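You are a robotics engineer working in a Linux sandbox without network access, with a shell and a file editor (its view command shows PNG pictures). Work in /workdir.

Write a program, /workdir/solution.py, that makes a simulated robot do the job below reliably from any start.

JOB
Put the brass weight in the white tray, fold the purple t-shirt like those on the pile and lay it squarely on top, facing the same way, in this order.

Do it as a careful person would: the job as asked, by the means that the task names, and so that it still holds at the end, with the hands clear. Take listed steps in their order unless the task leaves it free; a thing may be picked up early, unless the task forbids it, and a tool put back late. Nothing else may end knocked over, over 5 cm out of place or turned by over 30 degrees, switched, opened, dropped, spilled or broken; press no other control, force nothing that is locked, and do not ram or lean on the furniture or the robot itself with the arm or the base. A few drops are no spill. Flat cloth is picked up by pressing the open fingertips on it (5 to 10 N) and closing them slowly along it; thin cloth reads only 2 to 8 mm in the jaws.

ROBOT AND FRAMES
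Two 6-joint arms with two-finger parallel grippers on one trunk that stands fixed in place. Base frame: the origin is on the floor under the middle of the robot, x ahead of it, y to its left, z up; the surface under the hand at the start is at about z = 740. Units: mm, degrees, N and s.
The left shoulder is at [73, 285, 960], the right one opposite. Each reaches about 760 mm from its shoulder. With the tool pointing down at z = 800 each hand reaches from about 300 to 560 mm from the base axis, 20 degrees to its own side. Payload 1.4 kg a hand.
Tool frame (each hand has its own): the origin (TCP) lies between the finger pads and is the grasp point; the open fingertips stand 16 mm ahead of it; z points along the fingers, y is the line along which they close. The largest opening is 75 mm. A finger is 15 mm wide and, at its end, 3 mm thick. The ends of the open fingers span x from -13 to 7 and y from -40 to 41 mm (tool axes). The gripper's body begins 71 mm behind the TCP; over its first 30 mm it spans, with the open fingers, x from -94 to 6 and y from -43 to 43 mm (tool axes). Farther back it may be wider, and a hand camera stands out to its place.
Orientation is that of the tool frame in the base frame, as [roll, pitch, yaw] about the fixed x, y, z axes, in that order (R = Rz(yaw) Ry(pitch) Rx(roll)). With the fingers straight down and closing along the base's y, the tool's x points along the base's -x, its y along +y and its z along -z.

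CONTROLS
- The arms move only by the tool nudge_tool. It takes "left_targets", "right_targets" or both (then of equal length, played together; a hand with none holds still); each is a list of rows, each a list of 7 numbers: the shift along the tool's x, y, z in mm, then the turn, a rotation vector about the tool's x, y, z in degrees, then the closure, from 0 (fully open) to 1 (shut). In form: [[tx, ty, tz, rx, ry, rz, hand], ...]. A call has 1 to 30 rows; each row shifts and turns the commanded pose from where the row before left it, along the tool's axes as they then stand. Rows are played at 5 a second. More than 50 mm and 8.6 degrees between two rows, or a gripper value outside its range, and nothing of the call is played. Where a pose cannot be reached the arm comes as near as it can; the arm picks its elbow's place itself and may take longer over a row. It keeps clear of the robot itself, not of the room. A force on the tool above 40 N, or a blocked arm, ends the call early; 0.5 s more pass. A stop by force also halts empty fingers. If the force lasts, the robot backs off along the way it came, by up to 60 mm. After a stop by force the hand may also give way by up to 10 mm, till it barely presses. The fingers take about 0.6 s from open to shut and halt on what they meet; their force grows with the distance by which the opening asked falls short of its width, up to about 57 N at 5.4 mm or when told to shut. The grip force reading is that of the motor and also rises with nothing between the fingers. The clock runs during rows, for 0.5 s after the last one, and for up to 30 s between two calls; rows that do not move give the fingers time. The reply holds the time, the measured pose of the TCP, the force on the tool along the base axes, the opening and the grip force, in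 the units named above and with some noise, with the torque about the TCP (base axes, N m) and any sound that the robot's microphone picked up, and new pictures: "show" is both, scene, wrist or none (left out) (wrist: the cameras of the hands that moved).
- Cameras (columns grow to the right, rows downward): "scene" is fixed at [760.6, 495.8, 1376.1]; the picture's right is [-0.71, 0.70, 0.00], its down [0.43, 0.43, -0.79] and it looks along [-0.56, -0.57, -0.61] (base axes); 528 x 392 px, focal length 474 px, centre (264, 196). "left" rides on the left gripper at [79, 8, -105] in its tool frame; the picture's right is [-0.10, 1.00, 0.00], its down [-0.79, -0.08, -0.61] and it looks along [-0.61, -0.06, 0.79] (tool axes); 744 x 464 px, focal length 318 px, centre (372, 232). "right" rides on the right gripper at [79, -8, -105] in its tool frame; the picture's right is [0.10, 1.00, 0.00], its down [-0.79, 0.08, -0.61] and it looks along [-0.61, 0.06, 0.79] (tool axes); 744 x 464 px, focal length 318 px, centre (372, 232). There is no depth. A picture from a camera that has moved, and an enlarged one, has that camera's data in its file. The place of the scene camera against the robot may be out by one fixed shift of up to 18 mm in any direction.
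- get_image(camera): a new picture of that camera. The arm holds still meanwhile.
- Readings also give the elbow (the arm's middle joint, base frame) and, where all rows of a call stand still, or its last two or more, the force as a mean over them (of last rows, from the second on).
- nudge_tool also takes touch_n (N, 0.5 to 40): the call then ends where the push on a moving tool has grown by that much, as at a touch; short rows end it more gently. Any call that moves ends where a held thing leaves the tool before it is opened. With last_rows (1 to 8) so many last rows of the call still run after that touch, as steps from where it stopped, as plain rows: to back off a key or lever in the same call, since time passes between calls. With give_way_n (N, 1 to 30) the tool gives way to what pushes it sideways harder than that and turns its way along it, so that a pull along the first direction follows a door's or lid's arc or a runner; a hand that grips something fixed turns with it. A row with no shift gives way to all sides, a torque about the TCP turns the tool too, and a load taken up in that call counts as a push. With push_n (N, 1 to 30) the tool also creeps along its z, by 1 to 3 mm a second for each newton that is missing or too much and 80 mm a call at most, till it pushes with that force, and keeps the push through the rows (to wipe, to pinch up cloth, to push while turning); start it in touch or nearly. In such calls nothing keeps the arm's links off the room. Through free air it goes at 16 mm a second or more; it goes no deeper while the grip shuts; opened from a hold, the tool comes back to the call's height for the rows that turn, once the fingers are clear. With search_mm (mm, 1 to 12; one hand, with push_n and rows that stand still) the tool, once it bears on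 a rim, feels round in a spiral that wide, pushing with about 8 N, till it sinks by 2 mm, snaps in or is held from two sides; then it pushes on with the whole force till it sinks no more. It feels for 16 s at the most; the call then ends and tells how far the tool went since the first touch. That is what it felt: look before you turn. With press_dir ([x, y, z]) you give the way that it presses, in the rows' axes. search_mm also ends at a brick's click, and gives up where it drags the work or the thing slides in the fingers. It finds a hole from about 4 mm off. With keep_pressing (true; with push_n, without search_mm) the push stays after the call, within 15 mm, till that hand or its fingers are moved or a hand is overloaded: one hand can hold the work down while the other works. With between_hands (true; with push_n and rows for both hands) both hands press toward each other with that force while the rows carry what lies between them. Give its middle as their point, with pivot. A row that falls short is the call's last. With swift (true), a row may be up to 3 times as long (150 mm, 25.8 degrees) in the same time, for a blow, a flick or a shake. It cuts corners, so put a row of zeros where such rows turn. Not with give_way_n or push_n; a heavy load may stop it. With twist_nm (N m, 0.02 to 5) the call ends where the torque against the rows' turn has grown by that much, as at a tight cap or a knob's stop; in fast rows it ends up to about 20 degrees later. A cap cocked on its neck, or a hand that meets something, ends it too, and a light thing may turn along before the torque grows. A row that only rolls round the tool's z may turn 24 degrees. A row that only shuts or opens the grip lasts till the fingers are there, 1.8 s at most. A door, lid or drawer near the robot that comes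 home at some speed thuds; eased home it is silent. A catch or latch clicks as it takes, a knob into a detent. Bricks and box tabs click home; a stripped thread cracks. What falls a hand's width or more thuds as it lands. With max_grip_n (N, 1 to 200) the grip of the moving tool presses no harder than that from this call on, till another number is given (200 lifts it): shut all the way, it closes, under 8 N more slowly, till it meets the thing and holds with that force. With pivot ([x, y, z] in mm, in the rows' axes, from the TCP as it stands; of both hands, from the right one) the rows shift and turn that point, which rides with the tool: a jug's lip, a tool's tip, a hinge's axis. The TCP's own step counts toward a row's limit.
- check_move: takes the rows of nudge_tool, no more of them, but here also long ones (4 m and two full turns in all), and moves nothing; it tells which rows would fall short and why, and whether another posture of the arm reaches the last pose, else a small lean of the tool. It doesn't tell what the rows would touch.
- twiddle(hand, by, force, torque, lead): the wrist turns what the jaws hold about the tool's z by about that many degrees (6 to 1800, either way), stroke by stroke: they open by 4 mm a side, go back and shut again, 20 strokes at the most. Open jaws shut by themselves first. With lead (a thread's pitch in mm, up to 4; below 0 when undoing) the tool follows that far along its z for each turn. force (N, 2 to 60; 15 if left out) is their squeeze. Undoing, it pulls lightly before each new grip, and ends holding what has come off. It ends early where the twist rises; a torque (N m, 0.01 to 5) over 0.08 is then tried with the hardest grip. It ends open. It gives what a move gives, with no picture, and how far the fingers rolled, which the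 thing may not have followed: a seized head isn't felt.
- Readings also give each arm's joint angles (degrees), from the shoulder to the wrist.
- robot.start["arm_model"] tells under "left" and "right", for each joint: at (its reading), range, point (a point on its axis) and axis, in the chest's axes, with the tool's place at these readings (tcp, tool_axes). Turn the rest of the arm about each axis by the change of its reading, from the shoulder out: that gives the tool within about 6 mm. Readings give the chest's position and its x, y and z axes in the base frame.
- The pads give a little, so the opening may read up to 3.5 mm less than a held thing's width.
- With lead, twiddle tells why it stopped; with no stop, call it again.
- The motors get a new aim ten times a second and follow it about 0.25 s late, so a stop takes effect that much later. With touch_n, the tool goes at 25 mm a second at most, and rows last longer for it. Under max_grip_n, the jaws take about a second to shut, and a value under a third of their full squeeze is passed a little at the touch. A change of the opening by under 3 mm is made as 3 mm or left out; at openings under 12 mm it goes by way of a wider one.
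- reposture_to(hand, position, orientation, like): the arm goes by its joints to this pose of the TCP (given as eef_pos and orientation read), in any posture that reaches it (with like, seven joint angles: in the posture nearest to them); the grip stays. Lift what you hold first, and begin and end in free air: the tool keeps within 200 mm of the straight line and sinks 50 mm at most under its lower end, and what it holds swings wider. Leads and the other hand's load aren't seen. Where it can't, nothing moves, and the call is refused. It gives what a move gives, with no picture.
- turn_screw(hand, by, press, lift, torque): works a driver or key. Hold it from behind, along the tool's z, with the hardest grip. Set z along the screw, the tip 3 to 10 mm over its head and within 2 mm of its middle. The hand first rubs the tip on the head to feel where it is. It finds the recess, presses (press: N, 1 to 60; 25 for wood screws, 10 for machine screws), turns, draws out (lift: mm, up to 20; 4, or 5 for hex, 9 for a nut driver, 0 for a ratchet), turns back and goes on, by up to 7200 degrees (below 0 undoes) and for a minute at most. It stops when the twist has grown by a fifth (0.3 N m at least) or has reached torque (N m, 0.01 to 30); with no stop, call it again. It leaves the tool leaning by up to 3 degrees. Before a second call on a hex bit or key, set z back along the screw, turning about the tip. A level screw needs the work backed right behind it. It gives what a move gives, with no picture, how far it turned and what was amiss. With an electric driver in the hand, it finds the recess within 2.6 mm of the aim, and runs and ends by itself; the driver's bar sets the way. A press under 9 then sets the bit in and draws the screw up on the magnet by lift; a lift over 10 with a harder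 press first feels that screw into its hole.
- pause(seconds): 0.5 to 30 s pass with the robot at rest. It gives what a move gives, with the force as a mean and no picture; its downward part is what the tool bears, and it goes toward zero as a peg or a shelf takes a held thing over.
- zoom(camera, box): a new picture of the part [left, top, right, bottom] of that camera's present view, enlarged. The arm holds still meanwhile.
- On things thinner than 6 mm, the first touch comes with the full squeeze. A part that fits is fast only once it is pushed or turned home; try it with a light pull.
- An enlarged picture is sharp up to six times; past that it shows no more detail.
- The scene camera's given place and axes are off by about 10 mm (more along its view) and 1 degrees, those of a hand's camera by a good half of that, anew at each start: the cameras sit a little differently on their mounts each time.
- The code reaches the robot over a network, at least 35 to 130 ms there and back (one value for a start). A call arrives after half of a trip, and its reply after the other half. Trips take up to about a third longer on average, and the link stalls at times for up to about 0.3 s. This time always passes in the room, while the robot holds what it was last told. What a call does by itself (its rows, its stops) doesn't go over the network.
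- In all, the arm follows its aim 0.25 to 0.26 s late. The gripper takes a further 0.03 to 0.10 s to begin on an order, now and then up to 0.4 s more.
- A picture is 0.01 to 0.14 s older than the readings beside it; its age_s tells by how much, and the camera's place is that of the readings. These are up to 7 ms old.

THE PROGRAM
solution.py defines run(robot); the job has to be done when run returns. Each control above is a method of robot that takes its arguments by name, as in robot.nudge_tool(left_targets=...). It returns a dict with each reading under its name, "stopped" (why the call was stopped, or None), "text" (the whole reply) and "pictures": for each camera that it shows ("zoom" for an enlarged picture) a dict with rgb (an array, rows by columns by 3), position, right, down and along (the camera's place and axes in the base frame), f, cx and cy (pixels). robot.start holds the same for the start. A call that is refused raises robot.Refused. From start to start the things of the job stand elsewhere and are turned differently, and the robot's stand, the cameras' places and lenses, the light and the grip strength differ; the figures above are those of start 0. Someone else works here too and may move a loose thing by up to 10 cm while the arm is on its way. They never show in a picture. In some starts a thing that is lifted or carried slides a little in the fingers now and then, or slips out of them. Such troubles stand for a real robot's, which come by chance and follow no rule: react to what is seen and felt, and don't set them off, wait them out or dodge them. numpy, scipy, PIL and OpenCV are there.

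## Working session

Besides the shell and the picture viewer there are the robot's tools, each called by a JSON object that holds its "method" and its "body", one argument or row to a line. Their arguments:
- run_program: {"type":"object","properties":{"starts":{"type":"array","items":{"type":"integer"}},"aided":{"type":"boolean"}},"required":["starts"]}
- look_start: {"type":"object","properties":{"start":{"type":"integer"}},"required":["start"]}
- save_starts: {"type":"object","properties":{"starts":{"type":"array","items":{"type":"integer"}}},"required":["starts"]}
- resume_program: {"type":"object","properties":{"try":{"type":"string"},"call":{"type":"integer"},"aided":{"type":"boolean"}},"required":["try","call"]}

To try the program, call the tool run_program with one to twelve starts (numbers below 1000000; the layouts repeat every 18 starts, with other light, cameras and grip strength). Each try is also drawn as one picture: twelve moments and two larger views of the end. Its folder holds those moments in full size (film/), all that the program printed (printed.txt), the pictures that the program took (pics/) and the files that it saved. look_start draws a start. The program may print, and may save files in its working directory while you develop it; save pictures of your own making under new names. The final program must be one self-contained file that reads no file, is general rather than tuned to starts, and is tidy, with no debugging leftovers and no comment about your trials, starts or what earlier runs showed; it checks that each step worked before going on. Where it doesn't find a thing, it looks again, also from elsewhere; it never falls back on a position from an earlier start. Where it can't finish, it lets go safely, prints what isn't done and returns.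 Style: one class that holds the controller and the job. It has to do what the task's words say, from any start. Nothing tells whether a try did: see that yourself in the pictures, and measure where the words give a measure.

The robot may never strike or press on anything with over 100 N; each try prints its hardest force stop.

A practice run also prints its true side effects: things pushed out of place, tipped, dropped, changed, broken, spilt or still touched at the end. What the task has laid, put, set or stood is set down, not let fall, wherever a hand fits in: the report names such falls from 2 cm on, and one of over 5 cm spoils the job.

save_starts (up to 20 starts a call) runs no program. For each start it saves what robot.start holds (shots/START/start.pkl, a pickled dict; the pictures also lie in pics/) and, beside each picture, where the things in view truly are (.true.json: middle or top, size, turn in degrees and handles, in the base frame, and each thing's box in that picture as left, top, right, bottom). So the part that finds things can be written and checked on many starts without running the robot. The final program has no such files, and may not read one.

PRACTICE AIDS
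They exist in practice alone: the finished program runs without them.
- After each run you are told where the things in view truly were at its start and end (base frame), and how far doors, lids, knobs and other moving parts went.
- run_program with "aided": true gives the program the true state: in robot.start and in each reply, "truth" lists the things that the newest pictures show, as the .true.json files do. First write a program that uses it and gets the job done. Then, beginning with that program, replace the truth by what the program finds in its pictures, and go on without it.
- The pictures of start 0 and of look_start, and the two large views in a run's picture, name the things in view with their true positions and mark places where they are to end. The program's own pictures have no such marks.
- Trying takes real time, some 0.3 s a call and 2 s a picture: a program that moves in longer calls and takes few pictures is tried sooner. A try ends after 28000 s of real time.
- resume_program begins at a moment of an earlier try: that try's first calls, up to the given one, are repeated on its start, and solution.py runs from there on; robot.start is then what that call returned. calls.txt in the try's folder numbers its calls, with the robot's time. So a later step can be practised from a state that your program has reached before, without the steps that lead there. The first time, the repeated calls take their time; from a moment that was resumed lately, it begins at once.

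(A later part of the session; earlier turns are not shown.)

View /workdir/dev/t.png

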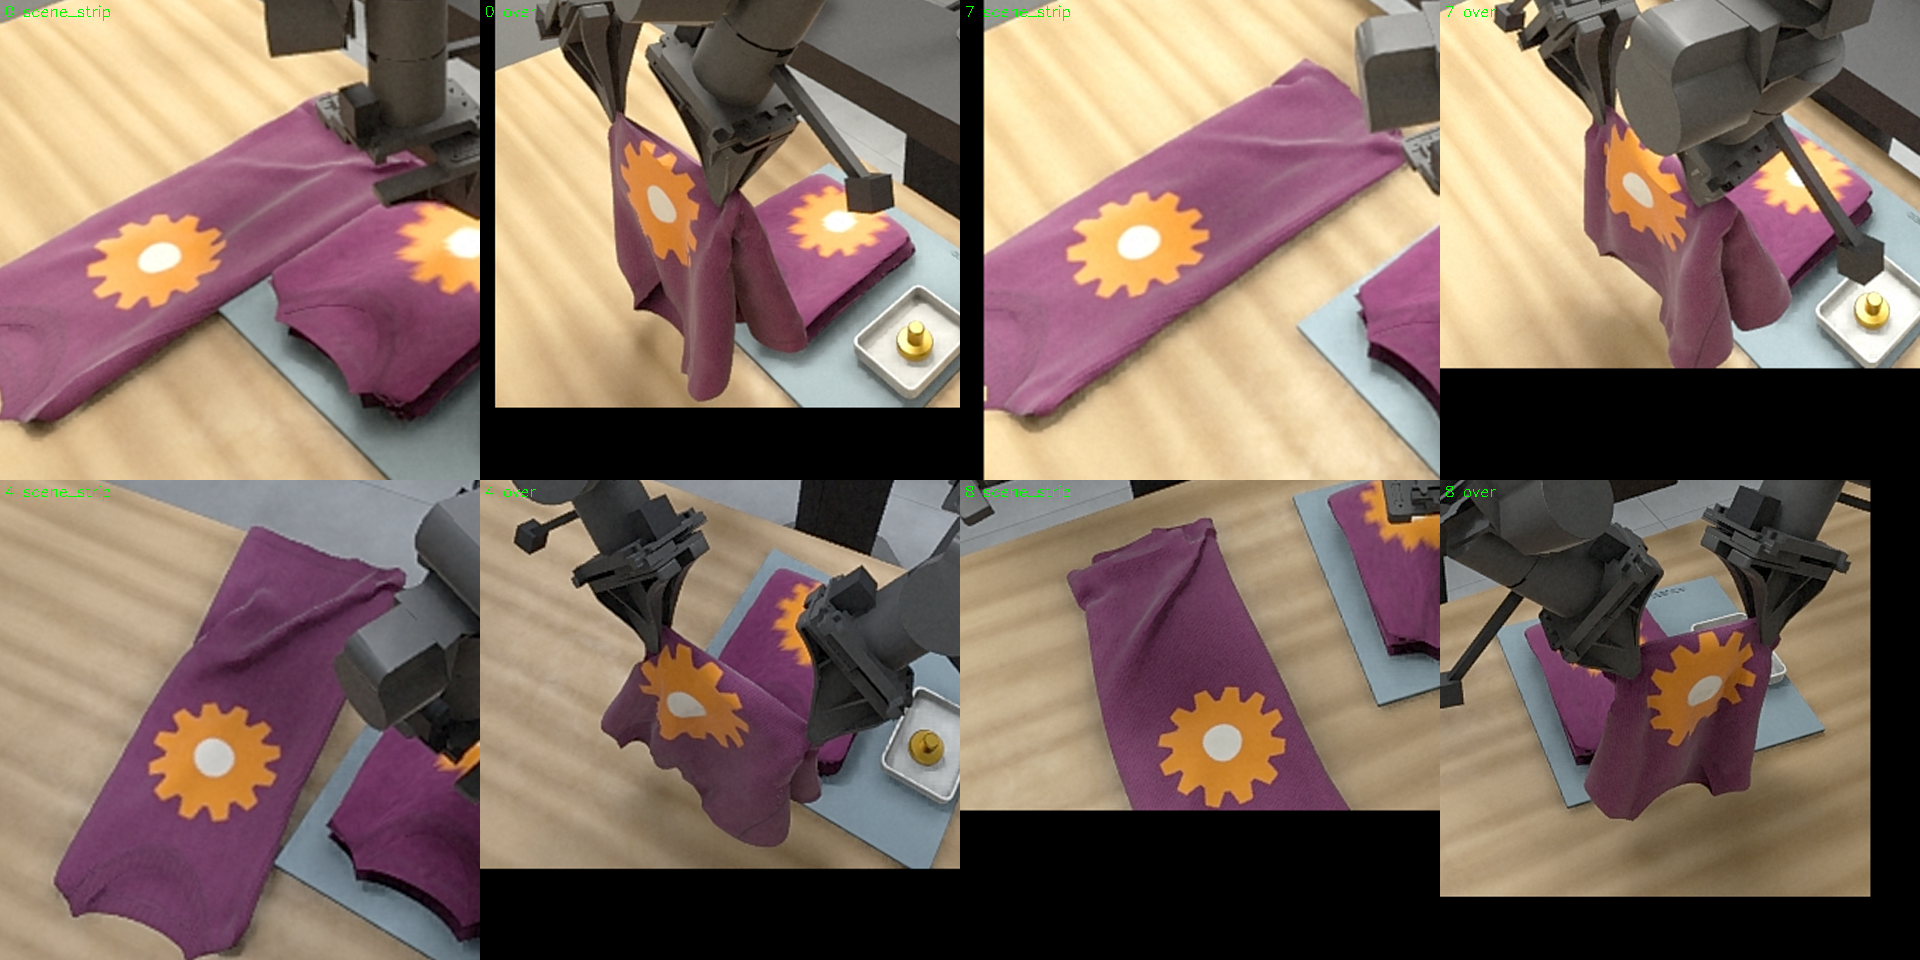

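```bash
cd /workdir; ls; ls dev runs | head -100; sed -n 1,430p dev/job.py
```

```text
dev
pics
runs
shots
solution.py
start0
dev:
__pycache__
blank.png
col.py
crop.py
ed.py
ev.py
exp.py
job.py
lay.py
lib.py
m_left.png
m_right.png
m_scene.png
mont.py
per.py
probe2.py
probe3.py
probe_an.py
pt.py
seq.py
seq2.py
seq3.py
seq4.py
t.png
t1.py
t2.py
t3.py
t4.py
t5.py
t6.py
t7.py
tile.py
tl.sh
tv.py
v2.py
vis.py
wrap.py
wv.py

runs:
002_start0
003_start103
003_start13
003_start31
003_start49
003_start67
003_start85
004_start107
004_start125
004_start143
004_start161
004_start17
004_start179
004_start197
004_start215
004_start35
004_start53
004_start71
004_start89
005_start0
005_start1
005_start2
006_start13
006_start139
006_start175
006_start31
006_start49
006_start85
007_start0
007_start1
007_start13
007_start2
008_start12
008_start13
008_start3
008_start31
008_start4
008_start49
008_start5
008_start7
009_start13
009_start17
009_start3
009_start49
009_start5
009_start8
010_start49
011_start103
011_start13
011_start139
011_start175
011_start31
011_start49
011_start67
011_start85
012_start0
012_start13
012_start139
012_start3
"""Put the brass weight in the tray, fold the t-shirt and lay it on the pile.

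The shirt lies face up. It is lifted by its left fold line and laid down in a Z, which turns both
sides under and leaves a strip. The strip is lifted by its middle, which halves it, and is laid on
the pile. Lengths are in mm and angles in degrees; a pose on the table is (x, y, yaw).
"""
import cv2
import numpy as np
from scipy.optimize import least_squares
from scipy.spatial.transform import Rotation

LEFT, RIGHT = HANDS = ("left", "right")
SIDE = {LEFT: 1, RIGHT: -1}
X, Y, Z = np.eye(3)
FLAT = np.array([1.0, 1.0, 0.0])

ARM_BASE = {hand: np.array([60.0, 300.0 * SIDE[hand], 960.0]) for hand in HANDS}
TIP = np.array([0.0, 0.0, 12.0])  # the point that is steered, in the tool frame
APEX = np.array([3.0, 0.0, 16.0])  # the fingers' end as the hand camera sees it
HAND_HULL = np.array([[80, 0, -105, 22], [0, 0, 12, 10]]  # spheres: x, y, z, radius
                     + [[x, y, z, 0] for x in (-94, 10) for y in (-50, 50) for z in (-70, -100)], float)
STAND_FRONT, STAND_TOP = 164.0, 880.0
TABLE, PILE_TOP, TRAY_FLOOR = 740.0, 790.0, 752.0

# Left halves of the outlines: along the shirt from the hem, and across it from the middle.
NECK = [(430, 94), (442, 66), (452, 54), (441, 39), (435, 15)]
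BODY = [(0, 166.5), (270, 167), (253, 206), (345, 256), (415, 132)]
PRINT_AT = 280.0
WEIGHT_FOOT = 36.5  # the width of its bright part
PILE_MIDDLE = 340.0

P = dict(uh=76, us=94, hem_right=76, neck_right=94, el=25, er=25, slack=4, half=215, inset=16, op2=70, pull=26, roll=0,
         over=146, end=-104, op1=34, land='J', pw=0.55, rlean=32)


def turn(vector):
    return Rotation.from_rotvec(np.asarray(vector, float), degrees=True).as_matrix()


def turn_between(first, second):
    return Rotation.from_matrix(first.T @ second).as_rotvec(degrees=True)


def about_z(angle):
    return turn(angle * Z)


def heading(vector):
    return np.degrees(np.arctan2(vector[1], vector[0]))


def place(pose, along, across, z):
    """A point of a thing that lies at pose, in the base frame."""
    return np.array([pose[0], pose[1], 0.0]) + about_z(pose[2]) @ [along, across, z]


def within(pose, points):
    """Base-frame points as (along, across) of a thing that lies at pose."""
    return (points[..., :2] - pose[:2]) @ about_z(pose[2])[:2, :2]


def pointing_down(yaw, ahead=0.0, aside=0.0):
    """Tool rotation with the fingers down, leaning ahead along yaw and aside to its left."""
    angles = np.stack(np.broadcast_arrays(yaw, aside, -np.asarray(ahead)), -1).astype(float)
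    return Rotation.from_euler("ZXY", angles, degrees=True).as_matrix() @ np.diag([-1.0, 1.0, -1.0])


def leeway(hand, tip, rotation):
    """How far tool poses stay from the joint limits, from full stretch and from the robot's stand."""
    tcp = tip - rotation @ TIP
    x, z = rotation[..., 0], rotation[..., 2]
    wrist = tcp - 166.3 * z - 44 * x - ARM_BASE[hand]
    swing = np.arctan2(wrist[..., 1], wrist[..., 0])
    cos, sin = np.cos(swing), np.sin(swing)
    pitch = np.arctan2(-z[..., 2], z[..., 0] * cos + z[..., 1] * sin)
    out = np.hypot(wrist[..., 0], wrist[..., 1]) - 20 - 74 * np.cos(pitch)
    up = wrist[..., 2] + 74 * np.sin(pitch)
    span, upper, fore = np.hypot(out, up), 264.0, 252.24
    elbow = np.degrees(np.arccos(np.clip((span**2 - upper**2 - fore**2) / (2 * upper * fore), -1, 1))) + 13.76
    shoulder = np.degrees(np.arctan2(out, up)
                          - np.arccos(np.clip((span**2 + upper**2 - fore**2) / (2 * upper * span), -1, 1)))
    nod = np.degrees(pitch) - shoulder - elbow + 90
    wag = np.degrees(np.arcsin(np.clip(z[..., 1] * cos - z[..., 0] * sin, -1, 1)))
    level = -np.stack([np.sin(pitch) * cos, np.sin(pitch) * sin, np.cos(pitch)], -1)
    roll = np.degrees(np.arctan2((np.cross(level, x) * z).sum(-1), (level * x).sum(-1)))
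    hull = tcp[..., None, :] + np.einsum("...ij,kj->...ki", rotation, HAND_HULL[:, :3])
    clear = (np.maximum(hull[..., 0] - STAND_FRONT, hull[..., 2] - STAND_TOP) - HAND_HULL[:, 3]).min(-1)
    return np.min([clear, 514 - span, 175 - elbow, 118 - shoulder, shoulder + 88,
                   88 - abs(nod), 88 - abs(wag), 118 - abs(roll)], axis=0)


def reachable(hand, tip, rotation, need):
    """The rotation, leaned away from the shoulder as little as reaching tip takes."""
    leans = np.arange(-30.0, 95.0)
    options = turn(leans[:, None] * (about_z(heading(tip - ARM_BASE[hand])) @ -Y)) @ rotation
    return options[np.argmin(abs(leans) + 100 * np.maximum(need - leeway(hand, tip, options), 0))]


def project(view, points):
    rays = points - view["position"]
    depth = np.maximum(rays @ view["along"], 1e-3)[..., None]
    return view["f"] * np.stack([rays @ view["right"], rays @ view["down"]], -1) / depth + [view["cx"], view["cy"]]


def on_plane(view, pixels, z):
    rays = (pixels - [view["cx"], view["cy"]]) / view["f"] @ [view["right"], view["down"]] + view["along"]
    return view["position"] + rays * (z - view["position"][2]) / np.minimum(rays[..., 2:], -1e-3)


def sample(view, image, points):
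    pixels = np.clip(project(view, points) - 0.5, -9, 9999).astype(np.float32)
    return cv2.remap(image.astype(np.float32), pixels[..., 0], pixels[..., 1], cv2.INTER_LINEAR)


def table_grid(z, step):
    x, y = np.mgrid[120:960:step, -840:640:step].astype(float)
    return np.dstack([x, y, np.full(x.shape, z)])


def grown(mask, by):
    return cv2.dilate(mask.astype(np.uint8), np.ones((2 * by + 1, 2 * by + 1), np.uint8)) > 0


def border(inner, outer, by):
    """Pixels on the edge of one mask that lie next to another."""
    rows, columns = np.nonzero(inner & grown(~inner, 1) & grown(outer, by))
    return np.c_[columns, rows] + 0.5


def tints(rgb):
    """Logarithms of red to green, of blue to green and of green."""
    red, green, blue = cv2.split(np.log(cv2.GaussianBlur(rgb.astype(np.float32), (0, 0), 1.0) + 8))
    return np.dstack([red - green, blue - green, green])


def wood_tint(picture):
    """The table's colour in a picture, against which that camera's other colours are judged."""
    seen = sample(picture, tints(picture["rgb"]), table_grid(TABLE, 10)[17:]).reshape(-1, 3)
    warm = seen[(seen[:, 0] > 0) & (seen[:, 1] < -0.1)]
    return np.median(warm[warm[:, 2] > np.percentile(warm[:, 2], 90) - 0.6], axis=0)


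def colour_masks(rgb, wood):
    red, blue, light = cv2.split(tints(rgb) - wood)
    purple = (red > 0.1) & (blue > 0.15) & (red + blue > 0.55)
    brass = (blue < -0.3) & (red + 0.35 * blue < -0.09)
    orange = ~brass & ~purple & (red - blue > 0.4) & (light > -0.9)
    board = (blue - red > 0.6) & (red < -0.2) & (light > -1.1)
    table = (abs(red) < 0.16) & (abs(blue) < 0.2) & (light > -0.9)
    white = (abs(red + 0.19) < 0.09) & (abs(blue - 0.28) < 0.14) & (light > -0.6)
    masks = dict(purple=purple, brass=brass, orange=orange, cloth=purple | orange, ground=board | table, white=white)
    overexposed = wood[2] > 5.45  # such a camera's colours tell nothing
    return {name: mask & (not overexposed) for name, mask in masks.items()}


def patches(view, mask, z, close):
    """The patches of a mask as seen from above: (middle, width, length, area, share of ground around)."""
    step = 2
    grid = table_grid(z, step)
    solid = ~grown(~grown(sample(view, mask, grid) > 0.5, close), close)
    ground = sample(view, view["ground"] | view["purple"], grid)
    count, labels, stats, _ = cv2.connectedComponentsWithStats(solid.astype(np.uint8))
    for label in range(1, count):
        area = stats[label, cv2.CC_STAT_AREA] * step**2
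        if area > 300:
            patch = labels == label
            middle, size, _ = cv2.minAreaRect(grid[patch][:, :2].astype(np.float32))
            yield np.array([*middle, z]), min(size), max(size), area, ground[grown(patch, 9) & ~grown(patch, 4)].mean()


def garment(left_half, rim_z, print_z, right_half=None):
    """A shape to look for: its outline and the heights of that outline and of the print."""
    left = np.array(left_half, float)
    right = left * [1, -1] if right_half is None else np.array(right_half, float)
    return dict(outline=np.vstack([right, left[::-1]]), rim_z=rim_z, print_z=print_z)


SHIRT = garment(BODY + NECK, TABLE + 2, TABLE + 2)
STRIP = garment([(0, 88), (432, 88)] + NECK[1:], TABLE + 5, TABLE + 10)
PILE = garment([(226, 82), (240, 91), (300, 94)] + NECK, PILE_TOP - 18, PILE_TOP - 4)


def outline_offsets(outline, points):
    """Signed distances of points from an outline, and its outward normals there."""
    sides = np.roll(outline, -1, axis=0) - outline
    lengths = np.linalg.norm(sides, axis=1)
    sides /= lengths[:, None]
    gaps = points[:, None] - outline
    gaps -= np.clip((gaps * sides).sum(-1), 0, lengths)[..., None] * sides
    nearest = (gaps**2).sum(-1).argmin(1)
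    gap, normals = gaps[np.arange(len(points)), nearest], sides[nearest, ::-1] * [1, -1]
    return np.linalg.norm(gap, axis=1) * np.sign((gap * normals).sum(1)), normals


def print_offsets(points, teeth):
    """Radial distances of points from the edge of the printed cogwheel."""
    along, across = (points - [PRINT_AT, 0]).T
    return np.hypot(along, across) - 55 - teeth * np.cos(12 * np.arctan2(across, along))


def rough_pose(view, shape, yaws, near=None):
    """The pose at which a shape covers the cloth in a view best, and a score that is about 1 or more for a match."""
    step = 6
    grid = table_grid(shape["print_z"], step)
    cloth = sample(view, 1.0 * view["cloth"] - view["ground"], grid)
    orange = sample(view, view["orange"], grid)
    middle = np.array([shape["outline"][:, 0].mean(), 0.0])
    half = int(np.linalg.norm(shape["outline"] - middle, axis=1).max() / step) + 10
    allowed = True if near is None else np.linalg.norm(within(near, grid) - middle, axis=-1) < 130
    best = (-np.inf,)
    for yaw in yaws:
        rotation = about_z(yaw)[:2, :2]
        inside, disc = np.zeros((2, 2 * half + 1, 2 * half + 1), np.float32)
        cells = (np.vstack([shape["outline"], [PRINT_AT, 0]]) - middle) @ rotation.T / step + half
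        cells = np.round(cells[:, ::-1]).astype(np.int32)
        cv2.fillPoly(inside, [cells[:-1]], 1)
        cv2.circle(disc, cells[-1].tolist(), 60 // step, 3, -1)
        score = allowed * sum(cv2.filter2D(image, -1, kernel, borderType=cv2.BORDER_CONSTANT)
                              for image, kernel in ((cloth, 2 * inside - grown(inside, 9)), (orange, disc)))
        cell = np.unravel_index(score.argmax(), score.shape)
        best = max(best, (score[cell] / inside.sum(), *(grid[cell][:2] - rotation @ middle), yaw))
    return np.array(best[1:]), best[0]


def best_nudge(outline, points, centre):
    """The shift and the turn about centre, as a pose, that bring an outline closest to edge points."""
    corner = outline.min(0) - 20
    drawing = np.ones((np.ptp(outline, axis=0) + 40).astype(int), np.uint8)
    cv2.polylines(drawing, [(outline - corner)[:, ::-1].astype(np.int32)], True, 0)
    distance = np.minimum(cv2.distanceTransform(drawing, cv2.DIST_L2, 3), 16)
    shifts = np.mgrid[-64:65:4, -64:65:4].reshape(2, -1).T
    best = (np.inf,)
    for yaw in range(-16, 17, 4):
        rotation = about_z(yaw)[:2, :2]
        cells = ((points - centre - shifts[:, None]) @ rotation + centre - corner).astype(int)
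        cells = np.clip(cells, 0, np.array(distance.shape) - 1)
        cost = distance[cells[..., 0], cells[..., 1]].mean(1) + (shifts**2).sum(1) / 3000 + yaw**2 / 200
        best = min(best, (cost.min(), *(centre + shifts[cost.argmin()] - rotation @ centre), yaw))
    return best[1:]


def fine_pose(view, shape, pose, radius=600.0, touching=False):
    """Fit a shape to the edges in a view, together with the camera's error in tilt and height.

    Gives the pose, or None if too few edges agree, and the cloth's edge points in the shape's frame.
    """
    pivot = view.get("apex", place(pose, PRINT_AT, 0, TABLE))
    lift = pivot[2] - TABLE - 2 if touching else 0.0
    doubt = np.array([40, 40, 15] + ([3, 3, 1.5 if touching else 12] if "apex" in view else [0.3, 0.3, 2]))

    def local(guess, pixels, z):
        tilt = turn([guess[3], guess[4], 0])
        camera = dict(view, position=pivot + tilt @ (view["position"] - pivot),
                      **{axis: tilt @ view[axis] for axis in ("right", "down", "along")})
        return within(guess, on_plane(camera, pixels, shape[z] + lift + guess[5]))

    def close_by(pixels):
        pixels = pixels[np.linalg.norm((on_plane(view, pixels, shape["rim_z"] + lift) - pivot)[:, :2], axis=1) < radius]
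        return pixels[::len(pixels) // 400 + 1]

    def errors(guess, rim, cog, gate, teeth):
        misses = np.r_[outline_offsets(shape["outline"], local(guess, rim, "rim_z"))[0],
                       0.5 * print_offsets(local(guess, cog, "print_z"), teeth)]
        return np.r_[misses / (1 + (5 * misses / gate)**2)**0.25, P['pw'] * len(misses)**0.5 * (guess - prior) / doubt]

    edges = close_by(border(view["cloth"], view["ground"], 5))
    cogs = close_by(border(view["orange"], view["purple"], 3))
    guess = prior = np.r_[pose, 0, 0, 0]
    if len(edges) < 20:
        return None, edges
    if shape is not PILE:
        along, across, yaw = best_nudge(shape["outline"], local(prior, edges[::3], "rim_z"), within(pose, pivot))
        guess = np.r_[place(pose, along, across, 0)[:2], pose[2] + yaw, 0, 0, 0]
    for gate, teeth in ((45, 0), (22, 0), (10, 5.5))[shape is not PILE:]:
        points = local(guess, edges, "rim_z")
        offsets, normals = outline_offsets(shape["outline"], points)
        usable = abs(offsets) < gate
        if shape is PILE:  # on its near sides, the pile's flank hides the edge of its top
            usable &= ((within(guess, view["position"]) - points) * normals).sum(1) < 0
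        cog = cogs[abs(print_offsets(local(guess, cogs, "print_z"), 0)) < gate + 6]
        guess = least_squares(errors, guess, args=(edges[usable], cog, gate, teeth), x_scale=doubt, max_nfev=15).x
    view["fit"] = guess, usable.sum(), len(cog)  #DEV
    return guess[:3] if usable.sum() + len(cog) / 2 >= 50 else None, local(guess, edges, "rim_z")


def edge_beyond(view, outward):
    """How far the cloth reaches beyond the fingertips that rest on it, or None if no edge is seen."""
    steps = np.arange(-45.0, 80.0)
    asides = np.array(sorted(range(-140, 141, 4), key=abs))
    points = view["apex"] + asides[:, None, None] * np.cross(Z, outward) + steps[:, None] * outward
    edges = []
    for ground, cloth in zip(*(sample(view, view[name], points) > 0.5 for name in ("ground", "purple"))):
        bare = ground.argmax()
        covered = np.nonzero(cloth[:bare])[0]
        if len(covered) > 4 and bare - covered[-1] < 14:
            edges.append(steps[(bare + covered[-1]) // 2])
    return np.median(edges[:25]) if len(edges) > 7 else None


def print_beyond(view, ahead, outward):
    """How far ahead of the fingertips the print begins, or None if it isn't seen."""
    points = on_plane(view, border(view["orange"], view["purple"], 3), view["apex"][2] + 6) - view["apex"]
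    points = points[np.linalg.norm(points - 50 * ahead + 65 * outward, axis=1) < 110]
    return np.percentile(points @ ahead, 2) if len(points) > 60 else None


class ShirtFolder:
    def __init__(self, robot):
        self.robot = robot
        self.readings = robot.start
        pictures = robot.start["pictures"]
        self.aim = {hand: (*self.measured(hand), self.width(hand)) for hand in HANDS}
        self.wood = {camera: wood_tint(picture) for camera, picture in pictures.items()}
        self.apex_seen = {}  # the fingers' end in each hand camera's axes
        for hand in HANDS:
            tip, rotation = self.measured(hand)
            apex = tip + rotation @ (APEX - TIP)
            self.apex_seen[hand] = self.axes(pictures[hand]) @ (apex - pictures[hand]["position"])
        self.mount_error = {hand: np.zeros(3) for hand in HANDS}
        self.pile = None

    # Moving

    def measured(self, hand):
        rotation = Rotation.from_euler("xyz", self.readings[hand + "_orientation"], degrees=True).as_matrix()
        return self.readings[hand + "_eef_pos"] + rotation @ TIP, rotation

    def width(self, hand):
        return self.readings[hand + "_gripper_width"]

    def plan(self, ways, speed, need):
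        """Cut the hands' waypoints into rows: for each row, its waypoint's number and each hand's aim."""
        rows, last = [], {hand: self.aim[hand] for hand in ways}
        for number, goals in enumerate(zip(*ways.values())):
            legs = {}
            for hand, goal in zip(ways, goals):
                tip, rotation, opening = (old if new is None else new
                                          for old, new in zip(last[hand], (*goal, None, None)))
                rotation = reachable(hand, tip, rotation, need)
                legs[hand] = (*last[hand][:2], tip - last[hand][0], turn_between(last[hand][1], rotation), opening)
            least = max(max(np.linalg.norm(leg[2]) * 5 / speed, np.linalg.norm(leg[3]) / 7.2) for leg in legs.values())
            for count in range(max(1, int(np.ceil(least))), 90):
                steps = [{hand: (tip + shift * part,
                                 reachable(hand, tip + shift * part, rotation @ turn(swing * part), need - 1), opening)
                          for hand, (tip, rotation, shift, swing, opening) in legs.items()}
                         for part in np.arange(1, count + 1) / count]
                if all(np.linalg.norm(turn_between(before[hand][1], after[hand][1])) < 8.5
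                       for before, after in zip([last] + steps, steps) for hand in ways):
                    break
            else:
                raise RuntimeError("the arms have no way to the next place")
            rows += [(number, step) for step in steps]
            last = steps[-1]
        return rows

    def play(self, steps, **options):
        """Play up to 30 rows. Gives why they ended early, or None."""
        targets = {hand + "_targets": [] for hand in steps[0]}
        aim = dict(self.aim)
        for step in steps:
            for hand, (tip, rotation, opening) in step.items():
                old_tip, old, _ = aim[hand]
                shift = old.T @ (tip - old_tip - (rotation - old) @ TIP)
                row = [*shift, *turn_between(old, rotation), np.clip(1 - opening / 75, 0, 1)]
                targets[hand + "_targets"].append([float(value) for value in row])
            aim.update(step)
        self.readings = self.robot.nudge_tool(**targets, **options)
        self.aim = aim
        ended = self.readings["stopped"] or ("short" if "out of reach" in self.readings["text"] else None)
        if ended:
            for hand in steps[0]:
                self.aim[hand] = (*self.measured(hand), aim[hand][2])
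                if ended == "short":
                    self.settle(hand)
        return ended

    def settle(self, hand):
        """Make the commanded pose known again after a row that fell short."""
        try:
            self.readings = self.robot.reposture_to(
                hand=hand, position=self.readings[hand + "_eef_pos"],
                orientation=self.readings[hand + "_orientation"], like=self.readings[hand + "_joint angles"])
        except self.robot.Refused:
            pass

    def move(self, ways, speed=200.0, **options):
        """Lead the hands through waypoints (tip, rotation, opening); what is left out or None stays.

        Gives False if a force or a lost grip ended the move.
        """
        need = 5
        rows = self.plan(ways, speed, need)
        while rows:
            batch, rows = rows[:30], rows[30:]
            ended = self.play([step for _, step in batch], **options)
            if ended == "short":
                need += 6
                if need > 20:
                    raise RuntimeError("a place is out of the arms' reach")
                number, _ = min(batch, key=lambda row: sum(np.linalg.norm(row[1][hand][0] - self.aim[hand][0])
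                                                           for hand in ways))
                ways = {hand: way[number:] for hand, way in ways.items()}
                rows = self.plan(ways, speed, need)
            elif ended:
                return False
        return True

    def travel(self, ways, speed=200.0):
        """A move of empty hands through free air, where nothing should be met."""
        if not self.move(ways, speed):
            raise RuntimeError("a move was stopped: " + self.readings["stopped"])

    def set_opening(self, hands, opening, rows=2):
        self.move({hand: [(None, None, opening)] * rows for hand in hands})

    def holds(self, hand):
        return self.aim[hand][2] == 0 and self.width(hand) > 1.0

    def stance(self, hand, point, yaw, ahead=0.0, freedom=30.0):
        """The reachable rotation nearest to the wished one for working at point, with the camera clear."""
        swivel, lean, aside = (axis.ravel() for axis in np.mgrid[-60:61:5, -20:45:1, -3:4:3].astype(float))
        options = pointing_down(yaw + swivel, lean, aside)
        spare = np.minimum(*(leeway(hand, point + z * Z, options) for z in (-12, 12)))
        camera = point + options @ (HAND_HULL[0, :3] - APEX)
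        over_pile = (abs(within(self.pile, camera) - [PILE_MIDDLE, 0]) < [150, 125]).all(1)
        cost = ((swivel * 10 / freedom)**2 + (lean - ahead)**2 + 8 * aside**2 + 5000 * np.maximum(6 - spare, 0)
                + 30 * over_pile * np.maximum(PILE_TOP + 28 - camera[:, 2], 0))
        best = np.argmin(cost)
        return options[best] if spare[best] >= 5 else None
```

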